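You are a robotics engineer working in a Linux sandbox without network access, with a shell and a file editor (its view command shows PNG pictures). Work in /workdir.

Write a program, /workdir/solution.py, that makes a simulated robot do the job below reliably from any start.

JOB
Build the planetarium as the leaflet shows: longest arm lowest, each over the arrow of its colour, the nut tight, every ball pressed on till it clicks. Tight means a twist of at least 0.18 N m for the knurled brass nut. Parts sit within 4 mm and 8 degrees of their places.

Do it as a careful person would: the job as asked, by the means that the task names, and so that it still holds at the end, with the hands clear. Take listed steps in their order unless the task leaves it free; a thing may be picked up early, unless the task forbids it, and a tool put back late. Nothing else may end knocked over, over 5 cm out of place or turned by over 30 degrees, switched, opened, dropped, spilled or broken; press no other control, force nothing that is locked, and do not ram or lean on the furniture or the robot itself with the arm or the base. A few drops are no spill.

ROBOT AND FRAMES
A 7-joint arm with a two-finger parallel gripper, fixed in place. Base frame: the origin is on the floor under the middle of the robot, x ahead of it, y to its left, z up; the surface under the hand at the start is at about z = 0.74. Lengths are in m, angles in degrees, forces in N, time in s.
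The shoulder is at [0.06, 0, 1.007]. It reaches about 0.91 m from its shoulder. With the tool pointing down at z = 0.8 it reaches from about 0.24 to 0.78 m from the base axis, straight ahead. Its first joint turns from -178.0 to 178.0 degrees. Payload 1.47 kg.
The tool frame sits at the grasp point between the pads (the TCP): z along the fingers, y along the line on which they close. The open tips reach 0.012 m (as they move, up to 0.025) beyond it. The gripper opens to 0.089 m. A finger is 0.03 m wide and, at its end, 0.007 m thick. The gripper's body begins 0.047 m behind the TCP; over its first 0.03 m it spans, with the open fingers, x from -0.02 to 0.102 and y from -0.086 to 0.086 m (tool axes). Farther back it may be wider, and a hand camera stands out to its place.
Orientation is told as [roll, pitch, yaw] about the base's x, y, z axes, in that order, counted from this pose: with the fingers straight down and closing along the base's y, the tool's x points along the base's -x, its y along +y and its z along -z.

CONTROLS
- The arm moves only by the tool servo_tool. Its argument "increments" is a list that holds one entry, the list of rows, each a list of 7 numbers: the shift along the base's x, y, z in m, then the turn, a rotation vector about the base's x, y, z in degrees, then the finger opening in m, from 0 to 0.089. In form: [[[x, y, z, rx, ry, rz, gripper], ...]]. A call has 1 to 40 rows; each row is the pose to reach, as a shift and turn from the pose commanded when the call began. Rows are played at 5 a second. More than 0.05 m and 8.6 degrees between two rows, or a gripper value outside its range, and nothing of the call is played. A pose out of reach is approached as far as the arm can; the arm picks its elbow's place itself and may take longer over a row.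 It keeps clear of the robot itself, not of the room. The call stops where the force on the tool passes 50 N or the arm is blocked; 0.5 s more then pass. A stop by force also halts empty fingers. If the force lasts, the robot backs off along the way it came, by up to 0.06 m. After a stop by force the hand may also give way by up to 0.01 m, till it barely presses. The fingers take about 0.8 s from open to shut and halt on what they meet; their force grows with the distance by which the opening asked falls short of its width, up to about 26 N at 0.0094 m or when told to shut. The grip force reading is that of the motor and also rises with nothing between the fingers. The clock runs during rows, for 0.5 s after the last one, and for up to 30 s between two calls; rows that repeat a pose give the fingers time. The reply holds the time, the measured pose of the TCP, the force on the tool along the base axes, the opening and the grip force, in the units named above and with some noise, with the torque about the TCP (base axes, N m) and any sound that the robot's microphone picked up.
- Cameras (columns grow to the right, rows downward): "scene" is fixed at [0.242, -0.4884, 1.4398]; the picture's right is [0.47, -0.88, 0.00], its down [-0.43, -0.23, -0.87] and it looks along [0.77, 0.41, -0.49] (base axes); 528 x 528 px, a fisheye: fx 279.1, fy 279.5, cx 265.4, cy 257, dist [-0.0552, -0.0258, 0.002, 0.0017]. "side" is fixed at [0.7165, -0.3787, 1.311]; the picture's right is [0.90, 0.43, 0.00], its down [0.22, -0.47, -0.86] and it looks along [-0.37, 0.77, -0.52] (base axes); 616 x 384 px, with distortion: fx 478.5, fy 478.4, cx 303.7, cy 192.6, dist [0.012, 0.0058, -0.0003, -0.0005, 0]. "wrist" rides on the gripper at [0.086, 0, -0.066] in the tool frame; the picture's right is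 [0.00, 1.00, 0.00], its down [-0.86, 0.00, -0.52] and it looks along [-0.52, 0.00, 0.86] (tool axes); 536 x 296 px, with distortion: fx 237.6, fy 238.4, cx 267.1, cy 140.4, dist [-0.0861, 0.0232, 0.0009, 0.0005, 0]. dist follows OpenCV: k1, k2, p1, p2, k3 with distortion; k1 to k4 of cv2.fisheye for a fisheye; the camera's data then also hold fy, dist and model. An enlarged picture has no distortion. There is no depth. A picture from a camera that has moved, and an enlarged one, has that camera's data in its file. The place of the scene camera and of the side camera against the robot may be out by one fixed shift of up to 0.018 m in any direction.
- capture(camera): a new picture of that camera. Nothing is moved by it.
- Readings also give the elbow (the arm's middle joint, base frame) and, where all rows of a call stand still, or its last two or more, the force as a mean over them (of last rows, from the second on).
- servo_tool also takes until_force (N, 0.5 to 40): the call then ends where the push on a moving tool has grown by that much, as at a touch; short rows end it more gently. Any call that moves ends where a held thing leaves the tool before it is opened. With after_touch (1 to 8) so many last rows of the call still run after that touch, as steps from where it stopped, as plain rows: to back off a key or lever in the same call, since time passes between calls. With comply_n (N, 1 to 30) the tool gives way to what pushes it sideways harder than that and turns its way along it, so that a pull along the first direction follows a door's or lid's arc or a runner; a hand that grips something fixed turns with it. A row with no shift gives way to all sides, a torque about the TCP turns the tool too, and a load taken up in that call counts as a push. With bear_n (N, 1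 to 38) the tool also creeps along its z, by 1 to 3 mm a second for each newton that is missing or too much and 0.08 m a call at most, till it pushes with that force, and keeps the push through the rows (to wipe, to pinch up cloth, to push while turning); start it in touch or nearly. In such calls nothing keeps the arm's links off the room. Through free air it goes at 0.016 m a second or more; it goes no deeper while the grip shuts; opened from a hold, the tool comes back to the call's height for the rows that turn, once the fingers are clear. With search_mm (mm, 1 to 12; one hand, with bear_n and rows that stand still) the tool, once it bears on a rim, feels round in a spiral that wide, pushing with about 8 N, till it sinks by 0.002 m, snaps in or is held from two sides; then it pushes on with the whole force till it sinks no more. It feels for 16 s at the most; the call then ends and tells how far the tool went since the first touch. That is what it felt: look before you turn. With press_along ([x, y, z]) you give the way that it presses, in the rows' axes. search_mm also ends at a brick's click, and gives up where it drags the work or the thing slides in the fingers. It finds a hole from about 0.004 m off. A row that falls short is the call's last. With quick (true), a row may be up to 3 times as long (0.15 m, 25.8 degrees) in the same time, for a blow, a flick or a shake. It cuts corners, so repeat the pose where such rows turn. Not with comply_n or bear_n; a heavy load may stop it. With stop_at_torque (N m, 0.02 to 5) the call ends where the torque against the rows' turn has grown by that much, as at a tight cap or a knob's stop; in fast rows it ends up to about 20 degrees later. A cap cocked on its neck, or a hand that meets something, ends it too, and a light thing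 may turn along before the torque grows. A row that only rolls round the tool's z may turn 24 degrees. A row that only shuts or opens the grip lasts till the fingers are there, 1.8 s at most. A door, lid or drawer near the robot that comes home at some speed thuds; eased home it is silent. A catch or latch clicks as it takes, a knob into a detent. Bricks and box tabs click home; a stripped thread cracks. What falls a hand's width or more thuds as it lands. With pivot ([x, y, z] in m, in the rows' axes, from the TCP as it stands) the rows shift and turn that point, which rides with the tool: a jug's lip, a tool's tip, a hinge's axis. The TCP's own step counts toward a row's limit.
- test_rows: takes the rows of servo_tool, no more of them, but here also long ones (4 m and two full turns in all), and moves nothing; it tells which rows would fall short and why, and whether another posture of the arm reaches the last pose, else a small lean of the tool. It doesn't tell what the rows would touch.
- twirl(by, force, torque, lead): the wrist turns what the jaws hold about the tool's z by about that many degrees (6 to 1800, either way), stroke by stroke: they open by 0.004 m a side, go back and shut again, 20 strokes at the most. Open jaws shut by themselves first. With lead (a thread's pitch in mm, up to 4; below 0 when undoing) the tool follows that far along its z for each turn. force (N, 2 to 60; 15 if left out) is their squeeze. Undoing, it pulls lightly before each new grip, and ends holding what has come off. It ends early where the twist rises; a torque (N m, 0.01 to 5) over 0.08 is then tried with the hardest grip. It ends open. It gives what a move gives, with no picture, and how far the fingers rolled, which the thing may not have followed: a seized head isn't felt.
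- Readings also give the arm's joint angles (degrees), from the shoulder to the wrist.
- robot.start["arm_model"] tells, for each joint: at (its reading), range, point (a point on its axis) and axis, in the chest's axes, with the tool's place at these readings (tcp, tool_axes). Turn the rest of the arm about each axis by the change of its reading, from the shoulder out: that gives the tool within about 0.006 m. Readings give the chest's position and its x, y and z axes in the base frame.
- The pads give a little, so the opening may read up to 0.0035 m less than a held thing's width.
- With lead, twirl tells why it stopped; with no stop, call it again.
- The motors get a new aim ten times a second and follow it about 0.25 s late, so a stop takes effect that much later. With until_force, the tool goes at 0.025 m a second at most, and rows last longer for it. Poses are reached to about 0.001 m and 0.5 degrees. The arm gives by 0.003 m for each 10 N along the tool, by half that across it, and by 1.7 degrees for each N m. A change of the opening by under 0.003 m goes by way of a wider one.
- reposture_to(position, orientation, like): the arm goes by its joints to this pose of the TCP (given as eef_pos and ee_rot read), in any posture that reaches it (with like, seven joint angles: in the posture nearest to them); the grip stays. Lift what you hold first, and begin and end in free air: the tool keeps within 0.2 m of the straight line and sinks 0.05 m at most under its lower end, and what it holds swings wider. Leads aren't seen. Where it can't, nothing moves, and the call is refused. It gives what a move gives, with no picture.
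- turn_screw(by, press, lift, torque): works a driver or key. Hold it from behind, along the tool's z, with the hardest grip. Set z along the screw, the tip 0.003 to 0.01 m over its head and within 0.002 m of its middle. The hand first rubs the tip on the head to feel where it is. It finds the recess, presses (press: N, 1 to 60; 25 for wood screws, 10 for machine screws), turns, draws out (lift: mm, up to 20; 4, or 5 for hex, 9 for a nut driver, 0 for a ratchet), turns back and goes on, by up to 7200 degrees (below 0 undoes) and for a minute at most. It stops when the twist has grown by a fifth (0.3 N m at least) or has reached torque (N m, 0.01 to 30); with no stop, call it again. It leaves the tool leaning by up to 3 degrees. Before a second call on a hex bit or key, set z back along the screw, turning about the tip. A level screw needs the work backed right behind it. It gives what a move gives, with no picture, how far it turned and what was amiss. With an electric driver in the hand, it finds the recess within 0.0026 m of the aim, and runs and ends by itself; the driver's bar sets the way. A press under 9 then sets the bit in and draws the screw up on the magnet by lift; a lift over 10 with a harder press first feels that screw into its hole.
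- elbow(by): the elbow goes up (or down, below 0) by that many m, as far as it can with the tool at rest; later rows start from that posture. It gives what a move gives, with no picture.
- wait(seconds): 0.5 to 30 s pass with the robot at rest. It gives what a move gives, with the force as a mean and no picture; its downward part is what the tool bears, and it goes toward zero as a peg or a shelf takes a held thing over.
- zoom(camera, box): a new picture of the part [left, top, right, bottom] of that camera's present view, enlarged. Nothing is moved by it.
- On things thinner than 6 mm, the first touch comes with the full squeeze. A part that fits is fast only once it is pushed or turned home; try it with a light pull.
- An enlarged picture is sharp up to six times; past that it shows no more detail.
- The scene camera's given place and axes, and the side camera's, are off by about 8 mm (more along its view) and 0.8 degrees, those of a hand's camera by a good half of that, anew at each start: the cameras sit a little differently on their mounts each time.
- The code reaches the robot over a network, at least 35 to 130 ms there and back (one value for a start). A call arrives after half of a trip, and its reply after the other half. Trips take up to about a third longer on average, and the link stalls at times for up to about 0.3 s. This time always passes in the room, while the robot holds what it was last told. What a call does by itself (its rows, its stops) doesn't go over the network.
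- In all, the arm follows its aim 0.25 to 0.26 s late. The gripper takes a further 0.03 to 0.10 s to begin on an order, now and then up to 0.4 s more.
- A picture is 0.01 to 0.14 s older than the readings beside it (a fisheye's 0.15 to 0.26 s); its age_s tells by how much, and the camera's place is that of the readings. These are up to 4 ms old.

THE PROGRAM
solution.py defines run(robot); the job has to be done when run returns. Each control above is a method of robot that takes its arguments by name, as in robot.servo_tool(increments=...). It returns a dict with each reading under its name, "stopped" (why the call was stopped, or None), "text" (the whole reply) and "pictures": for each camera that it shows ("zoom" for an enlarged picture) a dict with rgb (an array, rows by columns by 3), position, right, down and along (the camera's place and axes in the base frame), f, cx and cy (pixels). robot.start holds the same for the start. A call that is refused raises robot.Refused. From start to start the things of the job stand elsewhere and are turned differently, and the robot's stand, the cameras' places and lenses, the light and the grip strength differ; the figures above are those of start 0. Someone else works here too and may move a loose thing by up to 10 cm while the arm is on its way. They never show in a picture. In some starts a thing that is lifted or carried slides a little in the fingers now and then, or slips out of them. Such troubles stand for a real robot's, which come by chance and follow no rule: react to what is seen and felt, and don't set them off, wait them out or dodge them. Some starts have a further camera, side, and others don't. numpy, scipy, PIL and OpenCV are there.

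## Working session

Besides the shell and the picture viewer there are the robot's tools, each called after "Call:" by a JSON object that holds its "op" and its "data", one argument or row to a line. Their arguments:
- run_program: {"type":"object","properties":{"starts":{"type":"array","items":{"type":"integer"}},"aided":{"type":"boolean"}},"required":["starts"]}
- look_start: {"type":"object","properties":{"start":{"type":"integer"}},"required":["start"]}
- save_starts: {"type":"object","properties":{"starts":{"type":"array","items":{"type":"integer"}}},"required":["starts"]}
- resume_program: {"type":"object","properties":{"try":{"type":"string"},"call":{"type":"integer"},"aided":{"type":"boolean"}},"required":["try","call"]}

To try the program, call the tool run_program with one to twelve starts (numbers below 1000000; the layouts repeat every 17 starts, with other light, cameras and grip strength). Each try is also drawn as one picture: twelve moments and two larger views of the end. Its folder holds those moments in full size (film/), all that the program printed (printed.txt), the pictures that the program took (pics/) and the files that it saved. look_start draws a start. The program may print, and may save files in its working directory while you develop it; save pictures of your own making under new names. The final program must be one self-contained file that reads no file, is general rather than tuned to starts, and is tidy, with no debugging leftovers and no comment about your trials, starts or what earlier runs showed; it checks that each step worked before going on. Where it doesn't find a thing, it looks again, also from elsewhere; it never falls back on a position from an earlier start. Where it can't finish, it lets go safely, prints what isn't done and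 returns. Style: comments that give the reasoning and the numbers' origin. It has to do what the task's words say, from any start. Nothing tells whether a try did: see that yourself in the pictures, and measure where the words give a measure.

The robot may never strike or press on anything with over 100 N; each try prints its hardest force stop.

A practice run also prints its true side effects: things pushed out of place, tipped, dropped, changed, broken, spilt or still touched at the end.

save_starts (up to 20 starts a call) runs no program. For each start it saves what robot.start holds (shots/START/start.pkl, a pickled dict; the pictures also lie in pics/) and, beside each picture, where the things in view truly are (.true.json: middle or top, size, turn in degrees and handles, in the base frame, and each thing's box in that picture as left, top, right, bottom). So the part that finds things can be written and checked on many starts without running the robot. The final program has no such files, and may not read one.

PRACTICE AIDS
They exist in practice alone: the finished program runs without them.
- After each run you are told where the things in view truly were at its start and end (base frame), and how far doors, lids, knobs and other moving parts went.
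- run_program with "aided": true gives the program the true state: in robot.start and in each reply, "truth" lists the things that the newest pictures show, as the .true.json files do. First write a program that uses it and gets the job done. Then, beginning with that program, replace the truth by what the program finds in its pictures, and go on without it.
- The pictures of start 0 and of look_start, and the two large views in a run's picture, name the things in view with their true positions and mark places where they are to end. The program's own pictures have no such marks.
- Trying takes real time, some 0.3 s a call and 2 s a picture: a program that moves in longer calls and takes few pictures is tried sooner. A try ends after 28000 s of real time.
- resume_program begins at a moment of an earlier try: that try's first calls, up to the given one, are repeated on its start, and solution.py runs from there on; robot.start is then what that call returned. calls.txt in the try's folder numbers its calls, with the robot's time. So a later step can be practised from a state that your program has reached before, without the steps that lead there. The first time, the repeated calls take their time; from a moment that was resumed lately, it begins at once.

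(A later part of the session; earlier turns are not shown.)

```bash
cd /workdir && cat src/20_robot.py src/30_room.py
```

```text
# ------------------------------------------------------------------ the robot

OPEN = 89.
# The hand camera's nominal place in the tool frame (columns: right, down, along).
MOUNT = pose(rot(-31.09 * Y) @ rot(90 * Z), (86.4, 0, -66.3))


def finger_reach(gap):
    """How far the tips lie beyond the TCP: each finger swings on 55 mm links,
    which gives the stated 12 mm when open and 25 mm at most."""
    return np.sqrt(55 ** 2 - (gap / 2 - 9) ** 2) - 30


def hand_boxes(gap):
    """The hand as boxes (x0, x1, y0, y1, z0, z1) in the tool frame, from the stated
    sizes and from pictures of it. The first four are the fingers."""
    g, tip = gap / 2, finger_reach(gap)
    elbow = 54 + 0.36 * gap
    side = [(-16, 16, g, g + 7, tip - 42, tip), (-10, 10, g + 7, g + 14, tip - 42, tip - 11),
            (-17, 17, min(g, 14), g + 22, -60, tip - 40), (-17, 17, g + 22, g + 36, -70, tip - 52),
            (-10, 10, 40, elbow, -100, tip - 58)]
    boxes = [b for x0, x1, y0, y1, z0, z1 in side
             for b in ((x0, x1, y0, y1, z0, z1), (x0, x1, -y1, -y0, z0, z1))]
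    return np.array(boxes + [
        (-22, 22, -53, 53, -77, -47), (-38, 38, -53, 53, -150, -77),     # body
        (-57, -25, -19, 19, -118, -76),                                  # box on its back
        (68, 104, -16, 16, -86, -48),                                    # camera
        (55, 75, -7, 7, -106, -78), (35, 55, -7, 7, -125, -95),          # its stick
        (-48, 48, -55, 55, -290, -150)], float)                          # wrist


class Chain:
    """The arm's kinematics, from robot.start, for many postures at once."""

    def __init__(self, start):
        model = start["arm_model"]
        chest = pose(np.array(start["chest axes"]).T, 1000 * np.array(start["chest position"]))
        self.points = apply(chest, 1000 * np.array(model["point"]))
        self.axes = unit(np.array(model["axis"]) @ chest[:3, :3].T)
        self.at = np.array(model["at"], float)
        self.tool = chest @ pose(rot(rotvec(np.array(model["tool_axes"]).T)),
                                 1000 * np.array(model["tcp"]))
        self.shoulder = self.points[0]
        # Plans keep 10 degrees off every stop. They also keep the elbow bent and the
        # wrist short of straight, where the joints would have to race.
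        self.low, self.high = np.array(model["range"], float).T + [[10], [-10]]
        self.low[3], self.low[5] = 28, 8

    def forward(self, joints):
        """Tool poses, and each joint's point and axis."""
        n = len(joints)
        R, p = np.tile(np.eye(3), (n, 1, 1)), np.zeros((n, 3))
        points, axes = np.empty((n, 7, 3)), np.empty((n, 7, 3))
        for j, (point, axis) in enumerate(zip(self.points, self.axes)):
            points[:, j], axes[:, j] = R @ point + p, R @ axis
            R = R @ rot((joints[:, j] - self.at[j])[:, None] * axis)
            p = points[:, j] - R @ point
        T = np.tile(np.eye(4), (n, 1, 1))
        T[:, :3, :3], T[:, :3, 3] = R, p
        return T @ self.tool, points, axes

    def solve(self, goals, near=None):
        """Joint angles for each tool pose, with the elbow as upright as may be,
        and whether the pose is reached."""
        goals = np.asarray(goals).reshape(-1, 4, 4)
        if near is None:
            q = np.tile([0., 10, 0, 100, 0, 70, 0], (len(goals), 1))
            q[:, 0] = bearing(goals[:, :3, 3] - 250 * goals[:, :3, 2] - self.shoulder)
            upright = np.array([swing(T[:3, 2], -Z) @ T[:3, 0] for T in goals])
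            q[:, 6] = wrap(q[:, 0] - bearing(upright))
        else:
            q = np.broadcast_to(near, (len(goals), 7))
        q = np.clip(q, self.low, self.high)
        for step in range(36):
            T, points, axes = self.forward(q)
            # 4 mm count as much as one degree.
            miss = np.hstack([(goals[:, :3, 3] - T[:, :3, 3]) / 4,
                              rotvec(goals[:, :3, :3] @ T[:, :3, :3].transpose(0, 2, 1))])
            J = np.concatenate([np.cross(axes, T[:, None, :3, 3] - points) * np.pi / 720, axes], 2)
            slope = (J @ miss[..., None])[..., 0]
            pull = 3e-3 if step < 26 else 0
            slope[:, 2] -= pull * q[:, 2]
            held = ((q <= self.low) & (slope < 0)) | ((q >= self.high) & (slope > 0))
            damping = 2e-3 + 1e4 * held + pull * (np.arange(7) == 2)
            H = J @ J.transpose(0, 2, 1) + damping[:, :, None] * np.eye(7)
            change = np.linalg.solve(H, slope[..., None])[..., 0]
            change /= np.maximum(1, np.abs(change).max(1, keepdims=True) / 20)
            q = np.clip(q + change, self.low, self.high)
        return q, norm(miss) < 0.15

    @staticmethod
    def strain(joints):
        """0 for an easy posture; grows with a swung elbow, a stretched arm or a flat wrist."""
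        q = np.atleast_2d(joints)
        return (np.abs(q[:, 2]) / 40 + np.maximum(0, 45 - q[:, 3]) / 20
                + np.maximum(0, 25 - q[:, 5]) / 15 + np.maximum(0, np.abs(q[:, 6]) - 140) / 40
                + np.maximum(0, q[:, 3] - 160) / 15)


class Hand:
    """The robot's controls, in absolute poses."""

    def __init__(self, robot):
        self.robot = robot
        self.chain = Chain(robot.start)
        self.note(robot.start)
        self.aim = self.pose.copy()     # what the robot takes to be the commanded pose
        self.opening = OPEN

    def note(self, reply):
        turn = Rotation.from_euler("xyz", reply["ee_rot"], degrees=True).as_matrix()
        self.pose = pose(turn @ pointing_down(0), 1000 * np.array(reply["eef_pos"]))
        self.joints = np.array(reply["joint angles"], float)
        self.gap = 1000 * reply["finger_gap"]
        self.force = np.array(reply.get("mean force", reply["force"]), float)
        self.stopped = reply["stopped"] or ""
        self.text = reply["text"]

    def rows(self, poses):
        return [[[*map(float, (T[:3, 3] - self.aim[:3, 3]) / 1000),
                  *map(float, rotvec(T[:3, :3] @ self.aim[:3, :3].T)),
                  float(self.opening / 1000)] for T in poses]]

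    def play(self, poses, opening=None, rest=1, **options):
        """Go through the poses, five a second. False if the robot stopped short."""
        if opening is not None:
            self.opening = float(np.clip(opening, 0, OPEN))
        poses = list(poses) + [poses[-1]] * rest
        while poses:
            # A row is a turn from the call's start, so a call stays well under half a turn.
            far = [i for i, T in enumerate(poses) if apart(self.aim, T)[1] > 165]
            count = min([40] + far)
            now, poses = poses[:count], poses[count:]
            self.note(self.robot.servo_tool(increments=self.rows(now), **options))
            short = self.stopped or "out of reach" in self.text
            if short or "bear_n" in options:
                self.aim = self.pose.copy()
                return not short
            self.aim = now[-1].copy()
        return True

    def line(self, goal, step=20., opening=None, rest=1, **options):
        """A straight move, step mm a row."""
        distance, angle = apart(self.aim, goal)
        n = max(1, int(np.ceil(max(distance / step, angle / 7))))
        poses = [between(self.aim, goal, (i + 1) / n) for i in range(n)]
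        return self.play(poses, opening, rest, **options)

    def reposture(self, goal, joints):
        """Go by the joints. A wide swing is made in parts, as the robot allows 0.2 m off the chord."""
        count = int(np.abs(joints - self.joints)[0] / 70) + 1
        postures = np.linspace(self.joints, joints, count + 1)[1:]
        for T, like in zip([*self.chain.forward(postures)[0][:-1], goal], postures):
            angles = Rotation.from_matrix(T[:3, :3] @ pointing_down(0)).as_euler("xyz", degrees=True)
            try:
                self.note(self.robot.reposture_to(position=(T[:3, 3] / 1000).tolist(),
                                                  orientation=angles.tolist(), like=like.tolist()))
            except self.robot.Refused:
                return False
            log("  reposture", self.joints, np.abs(like - self.joints).max())
            self.aim = self.pose.copy() if self.stopped else T.copy()
            if self.stopped:
                return False
        return True

    def grip(self, opening):
        return self.play([self.aim], opening, rest=2)

    def settle(self, goal, within, tries=6):
        """The joints stick and slip by some 0.5 mm at the tool, so close in on the
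        goal by its reading; within is the sideways error that will do."""
        for _ in range(tries):
            miss = goal[:3, 3] - self.pose[:3, 3]
            distance, angle = apart(self.pose, goal)
            if norm(miss[:2]) < within and distance < within + 0.8 and angle < 0.5:
                return True
            self.trim(0.7)
            self.line(goal, 5)
        return False

    def trim(self, share):
        """At rest in free air, a steady gap between aim and reading is an error of the aim."""
        self.aim = between(self.aim, self.pose, share)

    def wait(self, seconds=0.5):
        self.note(self.robot.wait(seconds=seconds))

    def reaches(self, poses):
        """The robot's own verdict on a path."""
        picks = np.unique(np.linspace(0, len(poses) - 1, min(len(poses), 12)).round().astype(int))
        try:
            reply = self.robot.test_rows(increments=self.rows([poses[i] for i in picks]))
        except self.robot.Refused:
            return True
        return "would fall short" not in reply["text"]


# ------------------------------------------------------------------ clearance and paths

class Room:
    """What is known to stand on the table, as spheres, and how far the hand keeps from it."""

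    def __init__(self, hand):
        self.hand = hand
        self.table = 740.       # as stated; measured once the star chart is found
        self.fog = 150.         # until the table is mapped, anything might stand this high
        self.trays = []
        self.things = {}        # name: anything with a spheres() method
        self.load = None        # spheres of the held part, in the tool frame
        foot = hand.chain.shoulder * (1, 1, 0)
        self.column = beads(foot + 700 * Z, foot + 1020 * Z, 75, 40)

    def spheres(self, skip=()):
        return np.vstack([self.column] + [t.spheres() for name, t in self.things.items()
                                          if name not in skip and t.pose is not None])

    def ground(self, points):
        """The height of the table or tray under each point."""
        points = np.asarray(points, float)
        height = np.full(points.shape[:-1], self.table)
        for tray in self.trays:
            inward = (tray.half - np.abs(apply(inverse(tray.pose), points)[..., :2])).min(-1)
            height = height + np.where(inward > 7, TRAY_FLOOR, TRAY_RIM) * (inward > -1.5)
        return height

    def clearance(self, poses, gap, skip=(), load=None, tips=0., horizon=30.):
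        """For each tool pose, the least distance of hand and load to anything (up to
        horizon). The fingertips may come nearer to the floor by tips."""
        poses = np.asarray(poses).reshape(-1, 4, 4)
        boxes = hand_boxes(gap)
        middle, half = (boxes[:, ::2] + boxes[:, 1::2]) / 2, (boxes[:, 1::2] - boxes[:, ::2]) / 2
        points = np.vstack([corners(*b) for b in boxes]) @ poses[:, :3, :3].transpose(0, 2, 1)
        points += poses[:, None, :3, 3]
        height = points[..., 2] - self.ground(points) - self.fog
        height[:, :16] += tips
        least = np.minimum(height.min(1), horizon)
        spheres = self.spheres(skip)
        for i, T in enumerate(poses):
            local = (spheres[:, :3] - T[:3, 3]) @ T[:3, :3]
            near = (np.abs(local - (23, 0, -132)) - spheres[:, 3:] < np.add((81, 87, 158), horizon)).all(1)
            if near.any():
                beyond = np.abs(local[near, None] - middle) - half
                distance = norm(np.maximum(beyond, 0)) + np.minimum(beyond.max(-1), 0)
                least[i] = min(least[i], (distance.min(1) - spheres[near, 3]).min())
            if load is not None:
                low, high = load[:, :3].min(0), load[:, :3].max(0)
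                reach = spheres[:, 3:] + load[:, 3].max() + horizon
                near = ((local > low - reach) & (local < high + reach)).all(1)
                if near.any():
                    distance = norm(local[near, None] - load[:, :3]) - load[:, 3] - spheres[near, 3:]
                    least[i] = min(least[i], distance.min())
                world = apply(T, load[:, :3])
                least[i] = min(least[i], (world[:, 2] - load[:, 3] - self.ground(world) - self.fog).min())
        return least

    def arm_clearance(self, joints):
        """The same for the forearm and wrist links, which are about 100 mm thick."""
        points = self.hand.chain.forward(np.atleast_2d(joints))[1]
        share = np.linspace(0.3, 1, 5)[:, None]
        links = points[:, 3, None] * (1 - share) + points[:, 5, None] * share
        spheres = self.spheres()[len(self.column):]
        spheres = spheres[spheres[:, 2] + spheres[:, 3] > self.table + 60]
        least = links[..., 2].min(1) - self.table
        if len(spheres):
            least = np.minimum(least, (norm(links[:, :, None] - spheres[:, :3]) - spheres[:, 3]).min((1, 2)))
        return least - 70

    def raised(self, T, joints, height):
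        """The pose lifted to a height, and drawn in as far as the reach there demands."""
        if T[2, 3] >= height - 5:
            return T, joints
        inward = unit((self.hand.chain.shoulder - T[:3, 3]) * (1, 1, 0))
        tries = [shifted(T, (height - T[2, 3]) * Z + d * inward) for d in (0, 15, 30, 50, 75, 110, -30, -60)]
        q, ok = self.hand.chain.solve(tries, joints)
        return (tries[ok.argmax()], q[ok.argmax()]) if ok.any() else (None, None)

    def route(self, goal, joints, gap, by_joints):
        """The lowest clear way to the goal, as the pose to rise to, the pose to sink from
        and the posture there. Straight legs keep 20 mm from everything, less only near an
        end that is itself closer; a crossing by the joints is less exact and keeps 35 mm."""
        hand = self.hand
        start = hand.aim
        ends = self.clearance([start, goal], gap, load=self.load)
        lowest = min(start[2, 3], goal[2, 3])
        heights = [self.table + h for h in (80, 120, 160, 200, 240, 280, 330, 380) if self.table + h > lowest + 15]
        for height in [lowest] + heights:
            (A, qa), (B, qb) = self.raised(start, hand.joints, height), self.raised(goal, joints, height)
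            if A is None or B is None:
                continue
            if by_joints:
                crossing = hand.chain.forward(np.linspace(qa, qb, int(np.abs(qb - qa).max() / 2.5) + 2))[0]
                if self.clearance(crossing, gap, load=self.load, horizon=40).min() < 35:
                    continue
            path = np.concatenate([straight(start, A), straight(B, goal)] + ([] if by_joints else [straight(A, B)]))
            need = np.full(len(path), 20.)
            for end, room in zip((start, goal), ends):
                way = norm(path[:, :3, 3] - end[:3, 3])
                aside = norm(path[:, :2, 3] - end[:2, 3])
                need = np.minimum(need, min(room, 6) - 2 + 0.02 * way + 0.3 * aside)
            if (self.clearance(path, gap, load=self.load) >= need).all():
                return A, B, qb
        return None

    def travel(self, goal, opening=None, rest=2):
        """Bring the hand to a pose in free air. False if there is no way or the move was stopped."""
        hand = self.hand
        joints, ok = hand.chain.solve(goal)
        near, near_ok = hand.chain.solve(goal, hand.joints)
        if near_ok[0] and (not ok[0] or hand.chain.strain(near)[0] < hand.chain.strain(joints)[0] + 0.7):
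            joints, ok = near, near_ok
        if not ok[0]:
            log("no IK for", goal[:3, 3])
            return False
        # In straight moves the elbow drifts and the wrist can't unwind, so long ones go by the joints.
        swivel = np.abs(joints[0] - hand.joints)
        far = swivel[[0, 2, 4]].max() > 35 or swivel[6] > 130 or apart(hand.aim, goal)[0] > 300
        step = 45 if self.load is None else 36
        for by_joints in (far, not far):
            way = self.route(goal, joints[0], max(hand.gap, opening or 0), by_joints)
            if way is None:
                continue
            A, B, posture = way
            up, down = paced(hand.aim, A, step), paced(B, goal, step) or [goal]
            if by_joints:
                if up and not hand.play(up, rest=0):
                    return False
                if hand.reposture(B, posture):
                    return hand.play(down, opening, rest)
                if hand.stopped:
                    return False
            elif hand.reaches(up + paced(A, B, step) + down):
                return hand.play(up + paced(A, B, step) + down, opening, rest)
        log("no way to", goal[:3, 3])
        return False


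def straight(A, B):
    distance, angle = apart(A, B)
    return [between(A, B, share) for share in np.linspace(0, 1, int(max(distance / 12, angle / 3)) + 2)]


def paced(A, B, step):
    """Rows from one pose to another, within the robot's limits per row and eased at both ends."""
    distance, angle = apart(A, B)
    if distance < 0.01 and angle < 0.01:
        return []
    n = int(np.ceil(max(distance / step, angle / 8) + 1))
    speed = np.minimum(1, np.minimum(np.arange(n) + 1, n - np.arange(n)) / 2)
    return [between(A, B, share) for share in np.cumsum(speed) / speed.sum()]
```

```bash
cd /workdir && cat src/40_camera.py src/45_map.py
```

```text
# ------------------------------------------------------------------ the hand camera

class View:
    """An undistorted picture, with the hand's state when it was taken."""

    def __init__(self, camera, picture):
        self.source = camera
        self.rgb = np.ascontiguousarray(picture["rgb"])
        self.height, self.width = self.rgb.shape[:2]
        self.f, self.centre = picture["f"], np.array([picture["cx"], picture["cy"]])
        axes = rot(rotvec(np.array([picture[k] for k in ("right", "down", "along")]).T))
        self.told = pose(axes, 1000 * np.array(picture["position"])) @ inverse(MOUNT)
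        self.gap = camera.hand.gap

    @property
    def tool(self):
        bias = self.source.bias
        return pose(rot(-bias[3:]) @ self.told[:3, :3], self.told[:3, 3] - bias[:3])

    @property
    def eye(self):
        return self.tool @ self.source.mount

    def project(self, points):
        """Pixels of points given in the camera's frame."""
        return self.centre + self.f * points[..., :2] / np.maximum(points[..., 2:], 5)

    def pixels(self, points):
        return self.project(apply(inverse(self.eye), points))

    def inside(self, pixels, margin=0):
        return ((pixels >= margin) & (pixels <= (self.width - 1 - margin, self.height - 1 - margin))).all(-1)

    def on_plane(self, pixels, height):
        eye = self.eye
        rays = np.concatenate([(pixels - self.centre) / self.f, np.ones_like(pixels[..., :1])], -1) @ eye[:3, :3].T
        return eye[:3, 3] + rays * ((height - eye[2, 3]) / np.minimum(rays[..., 2], -0.05))[..., None]

    def depths(self, things=(), grow=1.5):
        """For each pixel, how near the fingers or any of the things come in front of the camera."""
        seen = inverse(self.eye)
        bodies = [apply(inverse(self.source.mount), corners(*box)) for box in hand_boxes(self.gap)[:6]]
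        for thing in things:
            C = seen @ thing.pose if thing.grip is None else inverse(self.source.mount) @ thing.grip
            bodies += [apply(C, solid) for solid in thing.cover(inverse(C)[:3, 3])]
        depth = np.full((self.height, self.width), 1e4, np.float32)
        for body in sorted(bodies, key=lambda b: -b[:, 2].min()):
            near, pixels = body[:, 2].min(), self.project(body)
            if body[:, 2].max() > 10 and (pixels.max(0) > 0).all() and (pixels.min(0) < (self.width, self.height)).all():
                hull = cv2.convexHull(pixels.round().astype(np.int32))
                cv2.fillConvexPoly(depth, hull, float(near))
                width = 2 * grow * self.f / max(body[:, 2].mean(), 60)
                cv2.polylines(depth, [hull], True, float(near), max(1, int(width)))
        return depth

    def outline(self, part, C):
        """Points on the edges that the part shows when its pose in the camera's frame is C,
        and the outward normal of each in the picture."""
        union = np.zeros((self.height, self.width), np.uint8)
        loops = []
        for solid in part.solids(inverse(C)[:3, 3]):
            pixels = self.project(apply(C, solid))
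            hull = cv2.convexHull(pixels.astype(np.float32), returnPoints=False)[:, 0]
            cv2.fillConvexPoly(union, (16 * pixels[hull]).round().astype(np.int32), 1, shift=4)
            loops.append((solid[hull], True))
        points, normals = [np.empty((0, 3))], [np.empty((0, 2))]
        for loop, silhouette in loops + [(mark, False) for mark in part.marks]:
            pixels = self.project(apply(C, loop))
            sides = np.roll(pixels, -1, 0) - pixels
            along = np.concatenate([[0], np.cumsum(norm(sides))])
            at = np.arange(1, min(along[-1], 2e4), 3.)
            side = np.searchsorted(along, at) - 1
            share = ((at - along[side]) / norm(sides[side]))[:, None]
            p = loop[side] * (1 - share) + np.roll(loop, -1, 0)[side] * share
            n = unit(sides[side])[:, ::-1] * (1, -1)
            uv = self.project(apply(C, p))
            n *= np.sign(((uv - pixels.mean(0)) * n).sum(1))[:, None]
            keep = self.inside(uv, 5)
            if silhouette:
                keep &= sample(union, uv + 2.5 * n, cv2.INTER_NEAREST) == 0
            elif len(loop) < 8:         # corners blur
                keep &= np.minimum(at - along[side], along[side + 1] - at) > 3
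            points.append(p[keep])
            normals.append(n[keep])
        return np.vstack(points), np.vstack(normals)

    def nearest_edge(self, pixels, normals, reach):
        """How far along each normal the best edge lies, and its contrast. A change of hue
        counts more than one of brightness, which shadows make too."""
        steps = np.arange(-reach - 2, reach + 2.1, 0.5)
        grid = pixels[:, None] + steps[:, None] * normals[:, None]
        across = normals[:, None, ::-1] * (1, -1)
        image = self.rgb.astype(np.float32)
        profile = sum(sample(image, grid + k * across) for k in (-1, 0, 1)) / 3
        change, level = profile[:, 5:] - profile[:, :-5], (profile[:, 5:] + profile[:, :-5]) / 2
        shade = (change * unit(level + 8)).sum(-1)
        contrast = np.sqrt(6 * (change ** 2).sum(-1) - 5 * shade ** 2 + 1e-9) / np.sqrt(norm(level) + 30)
        middles = (steps[5:] + steps[:-5]) / 2
        best = (contrast * (1 - 0.3 * (middles / reach) ** 2))[:, 1:-1].argmax(1) + 1
        a, b, c = (contrast[np.arange(len(best)), best + k] for k in (-1, 0, 1))
        offset = middles[best] + 0.25 * np.clip((a - c) / np.minimum(a - 2 * b + c, -1e-6), -2, 2)
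        return offset, b * ((b >= a * 0.97) & (b >= c * 0.97))

    def plan(self, image, corner, shape, scale, height):
        """The picture, or an image of its size, redrawn as a map of a level plane
        (columns along x, rows along y, scale mm a pixel)."""
        seen = inverse(self.eye)
        K = np.array([[self.f, 0, self.centre[0]], [0, self.f, self.centre[1]], [0, 0, 1]])
        H = K @ np.column_stack([scale * seen[:3, :2], apply(seen, (*corner[:2], height))])
        return cv2.warpPerspective(image, H, shape[::-1], flags=cv2.INTER_LINEAR | cv2.WARP_INVERSE_MAP)


def sample(image, pixels, how=cv2.INTER_LINEAR):
    """The image's values at any array of pixel positions."""
    flat = np.asarray(pixels, np.float32).reshape(-1, 2)
    grid = np.resize(flat, (len(flat) // 1000 + 1, 1000, 2)) if len(flat) else np.zeros((1, 1, 2), np.float32)
    values = cv2.remap(image, grid, None, how, borderMode=cv2.BORDER_REPLICATE)
    return values.reshape(-1, *image.shape[2:])[:len(flat)].reshape(pixels.shape[:-1] + image.shape[2:])


def match_edges(part, views, placed, sigma, slack, others=()):
    """Fit a part's edges to pictures. placed(x, view) gives the part's pose in the camera's
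    frame for the unknowns x, which are expected within sigma; slack is how many mm the
    edges may be out at first. Returns x and the share of the edges that was found."""
    sigma = np.asarray(sigma, float)
    x = np.zeros(len(sigma))
    depths = [view.depths(others) for view in views]
    share = 0.
    for narrowing in (1, 0.7, 0.45, 0.3, 0.15, 0, 0):
        slopes, misses, weights, scales = [], [], [], []
        for view, depth in zip(views, depths):
            C = placed(x, view)
            points, normals = view.outline(part, C)
            seen = apply(C, points)
            clear = sample(depth, view.project(seen), cv2.INTER_NEAREST) > seen[:, 2] + 3
            if clear.sum() < 8:
                continue
            points, normals, pixels = points[clear], normals[clear], view.project(seen[clear])
            zoom = view.f / seen[clear, 2].mean()
            reach = max(2.5, part.roughness * zoom, narrowing * slack * zoom)
            offset, contrast = view.nearest_edge(pixels, normals, round(2 * reach) / 2)
            slopes.append(np.column_stack([((view.project(apply(placed(x + 0.01 * e, view), points)) - pixels)
                                            * normals).sum(1) / 0.01 for e in np.eye(len(x))]))
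            misses.append(offset)
            weights.append(np.clip(contrast / 1.5 - 0.3, 0, 1))
            scales.append(np.full(len(offset), reach / 4))
        if not slopes:
            return x, 0.
        J, miss, weight, scale = map(np.concatenate, (slopes, misses, weights, scales))
        step = np.zeros(len(x))
        for k in (3, 2, 1.4, 1, 1):
            # Neighbouring points err together: about ten count as one independent reading.
            w = 0.1 * weight / (scale ** 2 + ((miss - J @ step) / k) ** 2)
            step = np.linalg.solve(J.T @ (w[:, None] * J) + np.diag(sigma ** -2), J.T @ (w * miss) - x / sigma ** 2)
        x = x + step
        share = np.mean((weight > 0.3) & (np.abs(miss - J @ step) < 2 * scale))
    return x, share


def nudged(T, x, axes=np.eye(3)):
    """The pose shifted by x[:3] and turned about its origin by x[3:], both in the given axes."""
    return pose(rot(axes @ x[3:6]) @ T[:3, :3], T[:3, 3] + axes @ x[:3])


def fit(part, T, views, sigma, slack, others=(), axes=np.eye(3)):
    """Refine the pose of a part that stands still while the views are taken."""
    seen = {view: inverse(view.eye) for view in views}
    x, share = match_edges(part, views, lambda x, view: seen[view] @ nudged(T, x, axes), sigma, slack, others)
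    return nudged(T, x, axes), share


def fit_in_hand(part, view, sigma, slack):
    """Refine the pose of the held part in the tool frame."""
    seen = inverse(view.source.mount)
    x, share = match_edges(part, [view], lambda x, view: seen @ nudged(part.grip, x), sigma, slack)
    return nudged(part.grip, x), share


def directions(spacing, about=Z, within=180):
    """Evenly spread directions, about spacing degrees apart, in a cone."""
    share = (1 - np.cos(np.radians(within))) / 2
    k = np.arange(int(41253 * share / spacing ** 2)) + 0.5
    z = 1 - 2 * share * k / len(k)
    return (heading(137.508 * k) * np.sqrt(1 - z ** 2)[:, None] + z[:, None] * Z) @ swing(Z, about).T


def stub_evidence(ball, view, centre, ways, others=()):
    """For each way in which a ball's stub might point (in the camera's frame, like the centre):
    the mm of its outline that show as edges in the view, less those that should and don't."""
    zoom = view.f / centre[2]
    image = cv2.GaussianBlur(np.log(view.rgb + np.float32(8)), (0, 0), max(0.8, 0.3 * zoom))
    image = 2.5 * image - 1.5 * image.mean(-1, keepdims=True)       # hue counts more than brightness
    gy, gx = (zoom * g for g in np.gradient(image, axis=(0, 1)))
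    change = np.stack([(gx * gx).mean(-1), (gx * gy).mean(-1), (gy * gy).mean(-1)], -1)
    depths, eye = view.depths(others), unit(-centre)
    evidence = []
    for way in np.array_split(ways[:, None], len(ways) // 1500 + 1):
        aside = unit(np.cross(way, eye + 1e-6))
        nearer, facing = np.cross(aside, way), way @ eye
        pieces = []     # points from the centre, their stretch of outline, whether the stub itself shows them
        for radius, out, n, faces in [(5, ball.depth, 24, 0), (2.2, ball.depth, 12, 0.3)] + ball.flange:
            cos, sin = heading(np.arange(n) * 360 / n).T[:2, :, None]
            shown = (facing > faces) | ((sin.T > 0) & (faces == 0))
            pieces.append((out * way + radius * (cos * aside + sin * nearer),
                           (cos * nearer - sin * aside) * 2 * np.pi * radius / n, shown))
        for side in (5, -5):
            points = (ball.depth - np.arange(0.5, 4)[:, None]) * way + side * aside
            pieces.append((points, way + 0 * points, np.ones(points.shape[:2], bool)))
        points, stretch, shown = (np.concatenate(part, 1) for part in zip(*pieces))
        # The ball hides what is behind it, and its own limb proves nothing.
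        sight = unit(centre + points)
        off_limb = norm(np.cross(centre, sight)) - ball.radius
        shown &= (off_limb > 0.7) | ((off_limb < -0.7) & ((points * sight).sum(-1) < 0))
        pixels = view.project(centre + points)
        shown &= view.inside(pixels, 2) & (sample(depths, pixels, cv2.INTER_NEAREST) > centre[2] + points[..., 2])
        tangent = (view.project(centre + points + stretch) - pixels) / zoom
        (tx, ty), (xx, xy, yy) = np.moveaxis(unit(tangent), -1, 0), np.moveaxis(sample(change, pixels), -1, 0)
        along = xx * tx * tx + 2 * xy * tx * ty + yy * ty * ty
        across = xx + yy - along
        evidence.append((shown * norm(tangent) * (across / (across + 5 * along + 0.03) - 0.4)).sum(1))
    return np.concatenate(evidence)


class Camera:
    def __init__(self, hand):
        self.hand = hand
        self.lens = {k: v for k, v in hand.robot.start["pictures"]["wrist"].items() if k != "rgb"}
        self.size = np.array(hand.robot.start["pictures"]["wrist"]["rgb"].shape[1::-1])
        self.mount, self.balance = MOUNT, np.ones(3)
        self.biases, self.bias = [], np.zeros(6)

    def take(self, box=None):
        box = (0, 0, *self.size) if box is None else box
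        reply = self.hand.robot.zoom(camera="wrist", box=[int(b) for b in box])
        view = View(self, reply["pictures"]["zoom"])
        # A picture's stated place is finer and fresher than the last move's reading,
        # but lies off it by a constant, which is averaged out here.
        T = self.hand.pose
        self.biases.append([*(view.told - T)[:3, 3], *rotvec(view.told[:3, :3] @ T[:3, :3].T)])
        self.bias = np.median(self.biases, 0)
        return view

    def raw_pixels(self, points, tool):
        """Where points lie in the camera's own, distorted picture."""
        seen = apply(inverse(tool @ self.mount), points)
        flat = np.clip(seen[..., :2] / np.maximum(seen[..., 2:], 5), -1.5, 1.5)
        r2, lens = (flat ** 2).sum(-1, keepdims=True), self.lens
        flat *= 1 + lens["dist"][0] * r2 + lens["dist"][1] * r2 ** 2
        return flat * lens["f"] + (lens["cx"], lens["cy"])

    def frame(self, points, margin):
        """An enlarged picture that holds the points, with a margin in mm round them."""
        points = np.atleast_2d(points)
        pixels = self.raw_pixels(points, self.hand.pose)
        distance = norm(points - apply(self.hand.pose, self.mount[:3, 3])).min()
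        low, high = pixels.min(0), pixels.max(0)
        # Enlarging more than six times shows nothing more.
        half = self.size / 2 * np.clip(((high - low + 2 * margin * self.lens["f"] / distance) / self.size).max(), 1 / 6, 1)
        middle = np.clip((low + high) / 2, half, self.size - half)
        return self.take(np.concatenate([middle - half, middle + half]).round())

    def viewpoint(self, target, distance, yaw, lean, up=10, right=0):
        """The tool pose that has the target so many degrees off the picture's middle."""
        R = pointing_down(yaw, lean)
        ray = self.mount[:3, :3] @ unit(np.array([np.tan(np.radians(right)), -np.tan(np.radians(up)), 1]))
        return pose(R, target - R @ (self.mount[:3, 3] + distance * ray))


# ------------------------------------------------------------------ maps of the table

def tone(rgb, balance=1.):
    """Hue and, as a third value, brightness on a scale where like steps are alike in weight."""
    rgb = np.asarray(rgb, np.float32) * np.float32(balance) + 4
    total = rgb.sum(-1)
    return np.stack([100 * rgb[..., 0] / total, 100 * rgb[..., 2] / total, 8 * np.log(total)], -1)


def likeness(tones, hue, spread=1.):
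    """0 to 1 for how well tones match a hue or a range of hues. Sheen pales a colour,
    so more is allowed that way."""
    ends = np.float32(hue).reshape(-1, 2)
    span, away = ends[-1] - ends[0], ends.mean(0) - np.float32(PAPER) + 1e-3
    off, along = tones[..., :2] - ends[0], unit(away)
    if span.any():
        off -= np.clip(off @ span / (span @ span), 0, 1)[..., None] * span
    paler = off @ along / float(1.7 + 0.17 * norm(away))
    aside = off @ (along[::-1] * np.float32((1, -1))) / float(1.5 + 0.05 * norm(away))
    return np.exp(-(paler ** 2 + aside ** 2) / (2 * spread ** 2))


def distinct(a, b):
    """0 to 1 for how clearly two tones differ."""
    square = ((a - b) ** 2).sum(-1)
    return square / (square + 9)


def grid(radius, scale):
    span = np.arange(-int(radius / scale), int(radius / scale) + 1) * scale
    return np.stack(np.meshgrid(span, span), -1).astype(np.float32)


def slid(image, step):
    """The image that holds, at each pixel, the value found one step (columns, rows) away."""
    return cv2.warpAffine(image, np.column_stack([np.eye(2), step]), image.shape[1::-1],
                          flags=cv2.INTER_LINEAR | cv2.WARP_INVERSE_MAP)


def peaks(score, spacing, count):
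    """(column, row) of the highest local maxima."""
    rows, columns = np.nonzero((score > 0) & (score >= cv2.dilate(score, np.ones((spacing, spacing), np.uint8))))
    best = np.argsort(-score[rows, columns])[:count]
    return np.column_stack([columns[best], rows[best]])


class Map:
    """Views merged into one picture from above, true to scale at the height where
    hubs and small balls lie."""

    def __init__(self, views, height, low, high, hiding=(), scale=1.5):
        self.views, self.contrasts = views, None
        self.corner, self.scale, self.height = np.array(low[:2], float), scale, height
        shape = tuple(int(n) for n in (np.subtract(high, low)[1::-1] / scale))
        total, weights = np.zeros(shape + (3,), np.float32), np.zeros(shape, np.float32)
        for view in views:
            # Each view counts most in its middle, and not at all where the table is hidden.
            clear = np.pad(view.depths(hiding) > 1e3, 1).astype(np.uint8)
            weight = (cv2.distanceTransform(clear, cv2.DIST_L2, 3)[1:-1, 1:-1] / 100) ** 3
            shrink = scale * view.f / (view.eye[2, 3] - height)
            rgb = cv2.GaussianBlur(view.rgb, (0, 0), shrink / 2.5) if shrink > 1.5 else view.rgb
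            weight = view.plan(weight, self.corner, shape, scale, height)
            total += weight[..., None] * view.plan(rgb, self.corner, shape, scale, height)
            weights += weight
        self.known = weights > 1e-4
        total /= np.maximum(weights, 1e-4)[..., None]
        self.tones = tone(cv2.GaussianBlur(total, (0, 0), 0.7), views[0].source.balance)

    def pixels(self, points):
        return (np.asarray(points)[..., :2] - self.corner) / self.scale

    def places(self, pixels, z=0.):
        xy = self.corner + self.scale * np.asarray(pixels, float)
        return np.concatenate([xy, np.full(xy.shape[:-1] + (1,), z)], -1)

    def witnesses(self, place):
        """The views that show a place on the map, the most squarely first."""
        point = np.array([*place[:2], self.height])
        margin = {view: np.minimum(view.pixels(point), (view.width, view.height) - view.pixels(point)).min()
                  for view in self.views}
        return sorted((view for view in self.views if margin[view] > 12), key=margin.get, reverse=True)

    def patches(self, mask, closing, opening, least):
        """Outlines of the large regions of a mask, in mm; closing and opening in mm, least in mm^2."""
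        mask = (mask & self.known).astype(np.uint8)
        for how, size in ((cv2.MORPH_OPEN, 4), (cv2.MORPH_CLOSE, closing), (cv2.MORPH_OPEN, opening)):
            mask = cv2.morphologyEx(mask, how, (norm(grid(size / 2, self.scale)) <= size / 2).astype(np.uint8))
        outlines = [self.places(c[:, 0])[:, :2].astype(np.float32)
                    for c in cv2.findContours(mask, cv2.RETR_EXTERNAL, cv2.CHAIN_APPROX_SIMPLE)[0]]
        return sorted((c for c in outlines if cv2.contourArea(c) > least), key=cv2.contourArea, reverse=True)

    def rectangle(self, inside, outside, half, open_side=False):
        """The pose of the rectangle that best has the one mask in it and the other round it
        (but for its +y side, if that is open), and the mean agreement, up to 1."""
        coarse = 6.
        inside, outside = (cv2.resize((mask & self.known).astype(np.float32), None, None, self.scale / coarse,
                                      self.scale / coarse, cv2.INTER_AREA) for mask in (inside, outside))
        offsets = grid(norm(half) + 30, coarse)
        best = (0, None)
        for yaw in range(0, 360 if open_side else 180, 3):
            local = offsets @ rot(yaw * Z)[:2, :2].astype(np.float32)
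            depth = (half - np.abs(local)).min(-1)
            within = ((depth > 0) & (depth < 50)).astype(np.float32)
            band = ((depth <= 0) & (depth > -20) & ~(open_side & (local[..., 1] > half[1]))).astype(np.float32)
            score = (cv2.filter2D(inside - outside / 2, -1, within / within.sum(), borderType=cv2.BORDER_CONSTANT)
                     + cv2.filter2D(outside - inside / 2, -1, band / band.sum(), borderType=cv2.BORDER_CONSTANT)) / 2
            _, value, _, spot = cv2.minMaxLoc(score)
            if value > best[0]:
                best = value, pose(rot(yaw * Z), self.places((np.add(spot, 0.5) * coarse / self.scale) - 0.5))
        return best[::-1]

    def region(self, polygon):
        mask = np.zeros(self.known.shape, np.uint8)
        return cv2.fillPoly(mask, [self.pixels(polygon).round().astype(np.int32)], 1) > 0

    def edges(self):
        """For six directions, how clearly the tone changes over 4 mm that way."""
        if self.contrasts is None:
            steps = 2.2 / self.scale * heading(np.arange(0, 180, 30))[:, :2]
            self.contrasts = [distinct(slid(self.tones, step), slid(self.tones, -step)) for step in steps]
        return self.contrasts

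    def footprint(self, spheres, margin):
        mask = np.zeros(self.known.shape, np.uint8)
        for (column, row), radius in zip(self.pixels(spheres).round().astype(int), spheres[:, 3]):
            cv2.circle(mask, (int(column), int(row)), int((radius + margin) / self.scale), 1, -1)
        return mask > 0

    def discs(self, part, ground, allowed, count):
        """The likeliest places of a round thing of the part's hue and size, with their scores.
        ground masks what such a thing may stand on, allowed where its middle may be."""
        radius = part.top[0]
        if isinstance(part, Ball):      # seen aslant and from nearer, a ball covers more of the map
            radius *= 1.03 + radius / 400
        hole = 17.5 if isinstance(part, Ring) else 7.5 if isinstance(part, Arm) else 0
        distance = norm(grid(radius, self.scale))
        kernel = ((distance >= hole) & (distance <= 0.85 * radius)).astype(np.float32)
        match = cv2.filter2D(likeness(self.tones, part.hue, 1.1), -1, kernel / kernel.sum())
        steps = (radius / self.scale * heading(np.arange(0, 360, 30))[:, :2]).round()
        rim = sum(slid(self.edges()[k % 6], step) for k, step in enumerate(steps)) / 12
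        score = rim * np.sqrt(np.maximum(match, 0)) * allowed
        found = []
        for column, row in peaks(score, int(radius / self.scale) | 1, 6 * count):
            place = self.places((column, row))
            inner = sample(self.tones, self.pixels(place + circle((hole + 1.4 * radius) / 2.2, n=16)))
            round_about = self.pixels(place + circle(radius + 6, n=16))
            stands_out = distinct(inner[:, None], sample(self.tones, round_about)).mean()
            standing = sample(ground.astype(np.float32), round_about).mean()
            found.append((score[row, column] * match[row, column] ** 0.5 * stands_out * min(1, 0.1 + 1.4 * standing), place))
        found.sort(key=lambda entry: -entry[0])
        return [entry for entry in found[:count] if entry[0] > max(0.04, 0.3 * found[0][0])]

    def beam(self, arm, hub):
        """The direction in which a beam of the arm's hue and length leaves a hub, and how clear it is."""
        yaws = np.arange(0, 360, 1.5)
        middle = hub + np.arange(18, arm.length, 3.)[:, None, None] * heading(yaws)
        on, left, right = (sample(self.tones, self.pixels(middle + d * heading(yaws + 90))) for d in (0, 9, -9))
        score = (likeness(on, arm.hue, 1.6) ** 0.5 * np.minimum(distinct(on, left), distinct(on, right))).mean(0)
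        score = ndimage.gaussian_filter1d(score, 1, mode="wrap")
        return yaws[score.argmax()], score.max()
```

```bash
cd /workdir && cat src/50_survey.py src/55_look.py
```

```text
# ------------------------------------------------------------------ finding things

def spot_chart(view, table):
    """A rough pose of the chart in a view, or None: eight bright spots in a ring,
    whose colours come in the arrows' order."""
    scale, height = 3., table + CHART
    corner = view.on_plane(np.array([view.width / 2, view.height / 2]), height)[:2] - 600
    clear = view.depths() > 1e3
    rgb = view.plan(cv2.blur(view.rgb, (2, 2)), corner, (400, 400), scale, height)
    known = view.plan(clear.astype(np.float32), corner, (400, 400), scale, height)
    light = np.log(rgb.max(-1) + np.float32(10))
    offsets = grid(90, scale)
    ring = (np.abs(norm(offsets) - 66) < 7).astype(np.float32)
    ring /= ring.sum()
    wave = ring * np.exp(8j * np.radians(bearing(offsets)))
    wave -= ring * wave.sum()
    eightfold = cv2.filter2D(light, -1, wave.real) + 1j * cv2.filter2D(light, -1, wave.imag)
    score = (np.abs(eightfold) * (cv2.filter2D(known, -1, ring) > 0.75)).astype(np.float32)
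    wanted = np.array([ARROW_HUE[colour] for colour in ARROWS])
    for column, row in peaks(score, 15, 4):
        yaw = np.angle(eightfold[row, column], deg=True) / 8
        spots = (column, row) + 66 / scale * heading(yaw + 45 * np.arange(8))[:, :2]
        hues = tone(sample(rgb, spots))[:, :2]
        agreement = [np.corrcoef((np.roll(hues, -k, 0) - hues.mean(0)).ravel(),
                                 (wanted - wanted.mean(0)).ravel())[0, 1] for k in range(8)]
        if score[row, column] > 0.08 and max(agreement) > 0.9:
            return pose(rot((yaw + 45 * np.argmax(agreement)) * Z), (*(corner + scale * np.array([column, row])), table))
    return None


class Scene:
    """The robot and what it knows of the table."""

    def __init__(self, robot):
        self.hand = Hand(robot)
        self.camera = Camera(self.hand)
        self.room = Room(self.hand)
        self.chart = Chart()
        self.post = Post(self.chart)
        self.arms = {colour: Arm(colour) for colour in ARMS}
        self.balls = {colour: Ball(colour) for colour in RADIUS}
        self.nut, self.ring = Nut(), Ring()
        self.parts = [*self.arms.values(), self.nut, *self.balls.values(), self.ring]
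        self.room.things = {thing.name: thing for thing in [self.chart, self.post] + self.parts}

    def azimuth(self, point):
        return bearing(point - self.hand.chain.shoulder)

    def overhead(self, azimuth, out=520, height=420):
        """A pose high over the table with the camera turned sideways, so that the picture's
        width spans the arm's reach and its upper half, clear of the fingers, looks straight down."""
        spot = self.hand.chain.shoulder * (1, 1, 0) + out * heading(azimuth) + self.room.table * Z
        side = 90 if self.hand.joints[6] > 0 else -90
        return self.camera.viewpoint(spot, height, azimuth + side, 16, up=15)

    def find_chart(self):
        first = self.azimuth(self.hand.pose[:3, 3])
        for turn in (None, 0, 25, 50, 75, -25, -50, -75, 100, -100):
            if turn is None or self.room.travel(self.overhead(first + turn)):
                self.chart.pose = spot_chart(self.camera.take(), self.room.table)
                if self.chart.pose is not None:
                    return
        raise Trouble("the star chart was not found")

    def calibrate(self):
        """Measure how the camera really sits on the hand, along with the chart's pose.
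        The views differ in side, slant, distance and the chart's place in the picture,
        so that no error of the one can pass for an error of the other."""
        chart, camera = self.chart, self.camera
        camera.mount = MOUNT
        stations = [(25, -25, 300, 6, -10), (40, -8, 400, 15, 25), (60, -28, 380, 3, 22),
                    (80, 25, 300, 14, -24), (90, -20, 300, 6, -20), (100, 40, 380, 14, 25),
                    (120, 8, 270, 10, 15), (145, 25, 380, 15, -25), (165, 42, 330, 14, 15)]
        middle, side, views = apply(chart.pose, CHART * Z), np.sign(self.hand.joints[6] + 1e-3), []
        for turn, lean, distance, up, right in stations:
            yaw = self.azimuth(middle) + side * turn
            if any(self.room.travel(camera.viewpoint(middle, distance, yaw, k * lean, up, side * right), rest=3)
                   for k in (1, 0.6)):
                views.append(camera.frame(apply(chart.pose, circle(85, CHART)), 15))
        rough = [spot_chart(view, self.room.table) for view in views]
        if sum(T is not None for T in rough) < 5:
            return False
        start = [T for T in rough if T is not None][-1]
        start[:3, 3] = np.median([T[:3, 3] for T in rough if T is not None], 0)
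        chart.pose = start
        for slack in (10, 3):
            T, mount = chart.pose, camera.mount
            x, share = match_edges(chart, views, lambda x, view: inverse(view.tool @ nudged(mount, x[6:])) @ nudged(T, x),
                                   (20, 20, 20, 0.01, 0.01, 5, 8, 8, 8, 2, 2, 2), slack, [self.post])
            chart.pose, camera.mount = nudged(T, x), nudged(mount, x[6:])
        log("calibrated", share, chart.pose[:3, 3], bearing(chart.pose[:3, 0]), (camera.mount - MOUNT)[:3, 3])
        if share < 0.9:     # someone may have moved the base meanwhile
            return False
        self.room.table = chart.pose[2, 3]
        self.balance(views)
        return True

    def sweep(self, azimuths, **where):
        """Pictures of the table, two side by side from each station."""
        now = self.azimuth(self.hand.pose[:3, 3])
        views = []
        for azimuth in sorted(azimuths, reverse=bool(now > np.mean(azimuths))):
            if self.room.travel(self.overhead(azimuth, **where), OPEN):
                views += [self.camera.take(np.array(box) * np.tile(self.camera.size, 2))
                          for box in ((0, 0, 0.54, 0.54), (0.46, 0, 1, 0.54))]
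        return views

    def balance(self, views):
        """Gains that bring the arrows to their listed hues."""
        spots = apply(self.chart.pose, [heading(45. * k) * 66 + circle(3, CHART, n=8) for k in range(8)])
        seen = np.array([np.median(sample(view.rgb, view.pixels(spots)), 1) for view in views]) + 4
        wanted = np.array([(r, 100 - r - b, b) for r, b in map(ARROW_HUE.get, ARROWS)])
        ratios = np.log(wanted / seen).reshape(-1, 3)
        self.camera.balance = np.exp(np.median(ratios - ratios.mean(1, keepdims=True), 0))

    def map_fixtures(self, plan):
        """Enter the trays with their pegs, the leaflet and the cloths."""
        room, tones, views = self.room, plan.tones, plan.views
        wood = likeness(tones, WOOD, 1.2) > 0.4
        light = tones[..., 2] - np.median(tones[..., 2][wood & plan.known])
        slate = (likeness(tones, SLATE, 1.2) > 0.45) & (light > -10) & (light < 1) & (tones[..., 1] > 28.2)
        paper = (tones[..., 0] < 40.5) & (light > -1.5) & ~slate
        pegs = [(x, y) for x in (-102, -34, 34, 102) for y in (-70, 0, 70)]
        for tray in (Tray("peg tray", 230, pegs), Tray("plain tray", 270, [])):
            T, agreement = plan.rectangle(slate, wood, tray.half)
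            log(tray.name, agreement)
            if agreement > 0.6:
                tray.pose, share = fit(tray, shifted(T, room.table * Z), views, (8, 8, 0.01, 0.01, 0.01, 3), 8)
                log(tray.pose[:3, 3], bearing(tray.pose[:3, 0]), share)
                room.things[tray.name] = tray
                room.trays.append(tray)
                slate &= ~plan.region(apply(tray.pose, tray.marks[0]))
        leaflet = Leaflet()
        T, agreement = plan.rectangle(paper, wood & ~paper, np.array([212, 55]), open_side=True)
        log("leaflet", agreement)
        if agreement > 0.5:
            T = shifted(T, room.table * Z - 55 * T[:3, 1])
            leaflet.pose, share = fit(leaflet, T, views, (10, 10, 0.01, 0.01, 0.01, 3), 14, axes=T[:3, :3])
            log(leaflet.pose[:3, 3], bearing(leaflet.pose[:3, 0]), rotvec(T[:3, :3].T @ leaflet.pose[:3, :3]), share)
            room.things[leaflet.name] = leaflet
        # Any other large coloured patch is taken for a heap of cloth, up to 50 mm high.
        coloured = (norm(tones[..., :2] - WOOD) > 9.5) & (norm(tones[..., :2] - SLATE) > 7)
        for k, outline in enumerate(plan.patches(coloured, 14, 50, 8000)):
            depth = cv2.distanceTransform(plan.region(outline).astype(np.uint8), cv2.DIST_L2, 3)[::10, ::10] * plan.scale
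            rows, columns = np.nonzero(depth > 8)
            radii = np.minimum(depth[rows, columns], 25)
            middles = plan.places(10 * np.column_stack([columns, rows]), room.table) + radii[:, None] * Z
            room.things[f"cloth {k}"] = Cloth(f"cloth {k}", np.column_stack([middles, radii]))

    def map_table(self):
        """Sweep the table. The parts lie within 65 degrees of the base, as seen from the shoulder."""
        azimuths = self.azimuth(self.chart.pose[:3, 3]) + np.arange(-70, 71, 14)
        views = self.sweep(azimuths)
        for view in views:
            seen = spot_chart(view, self.room.table)
            if seen is not None and apart(seen, self.chart.pose)[0] > 8:
                self.chart.pose = seen
        sector = np.vstack([self.hand.chain.shoulder + r * heading(np.linspace(azimuths[0] - 10, azimuths[-1] + 10, 30))
                            for r in (150, 950)])
        bounds = self.room.table + 11, sector.min(0), sector.max(0)
        self.map_fixtures(Map(views, *bounds))
        plan = Map(views, *bounds, hiding=[t for t in self.room.things.values() if isinstance(t, Leaflet)])
        self.locate(self.parts, plan)
        # Bare wood, 45 mm round, is where a part can be set down for a new grip.
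        wood = (likeness(plan.tones, WOOD, 1.5) > 0.3) & plan.known
        bare = cv2.blur(wood.astype(np.float32), (60, 60))[::14, ::14] > 0.8
        self.spots = plan.places(14 * np.argwhere(bare)[:, ::-1], self.room.table)
        self.room.fog = 0
        keep(self, views)

    def lying(self, part, place, yaw=0.):
        """The pose of a part that rests at a place."""
        lift = part.radius + 1.5 if isinstance(part, Ball) else 10 * isinstance(part, Ring)
        return pose(rot(yaw * Z), (*place[:2], self.room.ground(place) + lift))

    def candidates(self, part, plan, ground, allowed):
        """(merit, pose) for the places in a map where the part's edges can be fitted, the best first."""
        found = []
        for score, place in plan.discs(part, ground, allowed, 4):
            yaw, beam = plan.beam(part, place) if isinstance(part, Arm) else (0, 1)
            views = plan.witnesses(place)[:2]
            if beam < 0.3 or not views or (found and score < 0.6 * max(merit for merit, _ in found) ** 2):
                continue
            # What stands higher than the map's plane is drawn shifted in it.
            height = self.lying(part, place)[2, 3] + part.top[1]
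            place = views[0].on_plane(views[0].pixels(np.array([*place[:2], plan.height])), height)
            T, share = fit(part, self.lying(part, place, yaw), views, (4, 4, 1.5, 0.3, 0.3, 4 * isinstance(part, Arm) + 0.1), 4)
            log("   cand", part.name, T[:3, 3], share, score, beam)
            found.append((np.sqrt(share * score), T))
        return sorted((entry for entry in found if entry[0] > 0.25), key=lambda entry: -entry[0])

    def locate(self, parts, plan):
        """Give each of the parts its best place in the map, the surest first and no place twice,
        and its other places as leads. Parts that find no place keep their poses."""
        ground = likeness(plan.tones, WOOD, 1.3) > 0.35
        for tray in self.room.trays:
            ground |= plan.region(apply(tray.pose, tray.marks[0] * (1.03, 1.03, 1)))
        allowed = cv2.blur((ground & plan.known).astype(np.float32), (50, 50)) > 0.25
        allowed &= cv2.erode(plan.known.astype(np.uint8), np.ones((7, 7), np.uint8)) > 0
        for thing in self.room.things.values():
            if thing.pose is not None and thing not in parts and not thing.seated:
                allowed &= ~plan.footprint(thing.spheres()[thing.spheres()[:, 2] < self.room.table + 45], 1)
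        # The second round looks again for those whose likeliest places were all other things.
        parts = list(parts)
        for least in (0.55, 0.25):
            found = [(merit, part, T) for part in parts
                     for merit, T in self.candidates(part, plan, ground, allowed & ~plan.footprint(part.ruled_out, 0))]
            for merit, part, T in sorted(found, key=lambda entry: -entry[0]):
                if not sample(allowed.astype(np.uint8), plan.pixels(T[:3, 3]), cv2.INTER_NEAREST):
                    continue
                if part not in parts:
                    part.leads.append(T)
                    log("lead", part.name, merit, T[:3, 3])
                elif merit > least:
                    part.pose, part.merit, part.leads, part.oriented = T, merit, [], False
                    parts.remove(part)
                    log("found", part.name, T[:3, 3], bearing(T[:3, 0]), merit)
                    if merit > 0.45:
                        allowed &= ~plan.footprint(part.spheres(), 3)
        return parts


class Lookout(Scene):
    """Close looks at single things."""

    def others(self, part):
        return [thing for thing in self.room.things.values()
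                if thing is not part and (thing.pose is not None or thing.grip is not None)]

    def picture(self, part, margin=8):
        """An enlarged picture of a part, wherever it is."""
        T = part.pose if part.grip is None else self.hand.pose @ part.grip
        points = part.beads[part.beads[:, 2] < 20] if isinstance(part, Arm) else part.beads
        if part.grip is not None and isinstance(part, Arm):
            points = points[points[:, 0] < 30]
        return self.camera.frame(apply(T, points[:, :3]), margin + points[:, 3].max())

    def vantage(self, target, size, views, skip=()):
        """Go to the best of the views (cost, distance, yaw, lean, up) from which a thing of
        that size is not hidden. The yaw taken, or None."""
        hand, room = self.hand, self.room
        poses = np.array([self.camera.viewpoint(target, *view[1:]) for view in views])
        joints, ok = hand.chain.solve(poses)
        costs = np.array([view[0] for view in views]) + hand.chain.strain(joints) / 2
        costs += np.abs(joints - hand.joints).max(1) / 100
        spheres = room.spheres(skip)
        spheres = spheres[spheres[:, 2] + spheres[:, 3] > target[2] + 8]
        for i in np.argsort(costs):
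            if not ok[i] or room.clearance(poses[i], OPEN, load=room.load)[0] < 25 or room.arm_clearance(joints[i])[0] < 15:
                continue
            sight = apply(poses[i], self.camera.mount[:3, 3]) - target
            along = np.clip((spheres[:, :3] - target) @ sight / (sight @ sight), 0, 1)
            if (norm(spheres[:, :3] - target - along[:, None] * sight) - spheres[:, 3]).min() > size:
                if room.travel(poses[i], OPEN if room.load is None else None):
                    return views[i][2]
        return None

    def look_down_on(self, place, skip=()):
        """From 330 mm the picture holds all that lies within a shove (100 mm) of the fingers' room."""
        views = [(abs(lean - 12) / 20 + extra / 60, 330 + extra, yaw, lean, up) for yaw in np.arange(0, 360, 20)
                 for lean, up in ((12, 10), (24, 6), (-4, 10), (-20, 10)) for extra in (0, 60)]
        if self.vantage(place, 0, views, skip) is None:
            raise Trouble("there is no way to a view of it")
        return self.camera.take()

    def confirm(self, part, views, slack=3, z=1.5):
        """Refine the pose of a part that lies loose; False if its edges are not there."""
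        T, share = fit(part, part.pose, views, (3, 3, z, 0.2, 0.2, 2 * isinstance(part, Arm) + 0.01), slack, self.others(part))
        log("confirm", part.name, share, T[:3, 3], T[:3, 3] - part.pose[:3, 3], rotvec(T[:3, :3] @ part.pose[:3, :3].T))
        if share > 0.45:
            part.pose = T
        return share > 0.45

    def measure_chart(self, slack=4):
        view = self.camera.frame(apply(self.chart.pose, circle(80, CHART)), 5)
        T, share = fit(self.chart, self.chart.pose, [view], (4, 4, 0.1, 0.01, 0.01, 3), slack, self.others(self.chart))
        log("chart", share, T[:3, 3], T[:3, 3] - self.chart.pose[:3, 3], rotvec(T[:3, :3] @ self.chart.pose[:3, :3].T))
        if share > 0.6:
            self.move_model(T)
        return share > 0.6

    def move_model(self, T):
        """The base is found at a new pose; what is built on it has gone along."""
        change = T @ inverse(self.chart.pose)
        for part in [self.chart] + [part for part in self.parts if part.seated]:
            part.pose = change @ part.pose

    def measure_grip(self, part, sigma, slack=3):
        view = self.picture(part)
        G, share = fit_in_hand(part, view, sigma, slack)
        log("grip", part.name, share, G[:3, 3], G[:3, 3] - part.grip[:3, 3], rotvec(G[:3, :3] @ part.grip[:3, :3].T), self.hand.gap)
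        if share > 0.5:
            self.hold(part, G)
        return share > 0.5

    def hold(self, part, grip):
        part.pose, part.grip = None, grip
        self.room.load = moved(grip, part.beads)

    def unhold(self, part):
        part.pose, part.grip = self.hand.pose @ part.grip, None
        self.room.load = None
```

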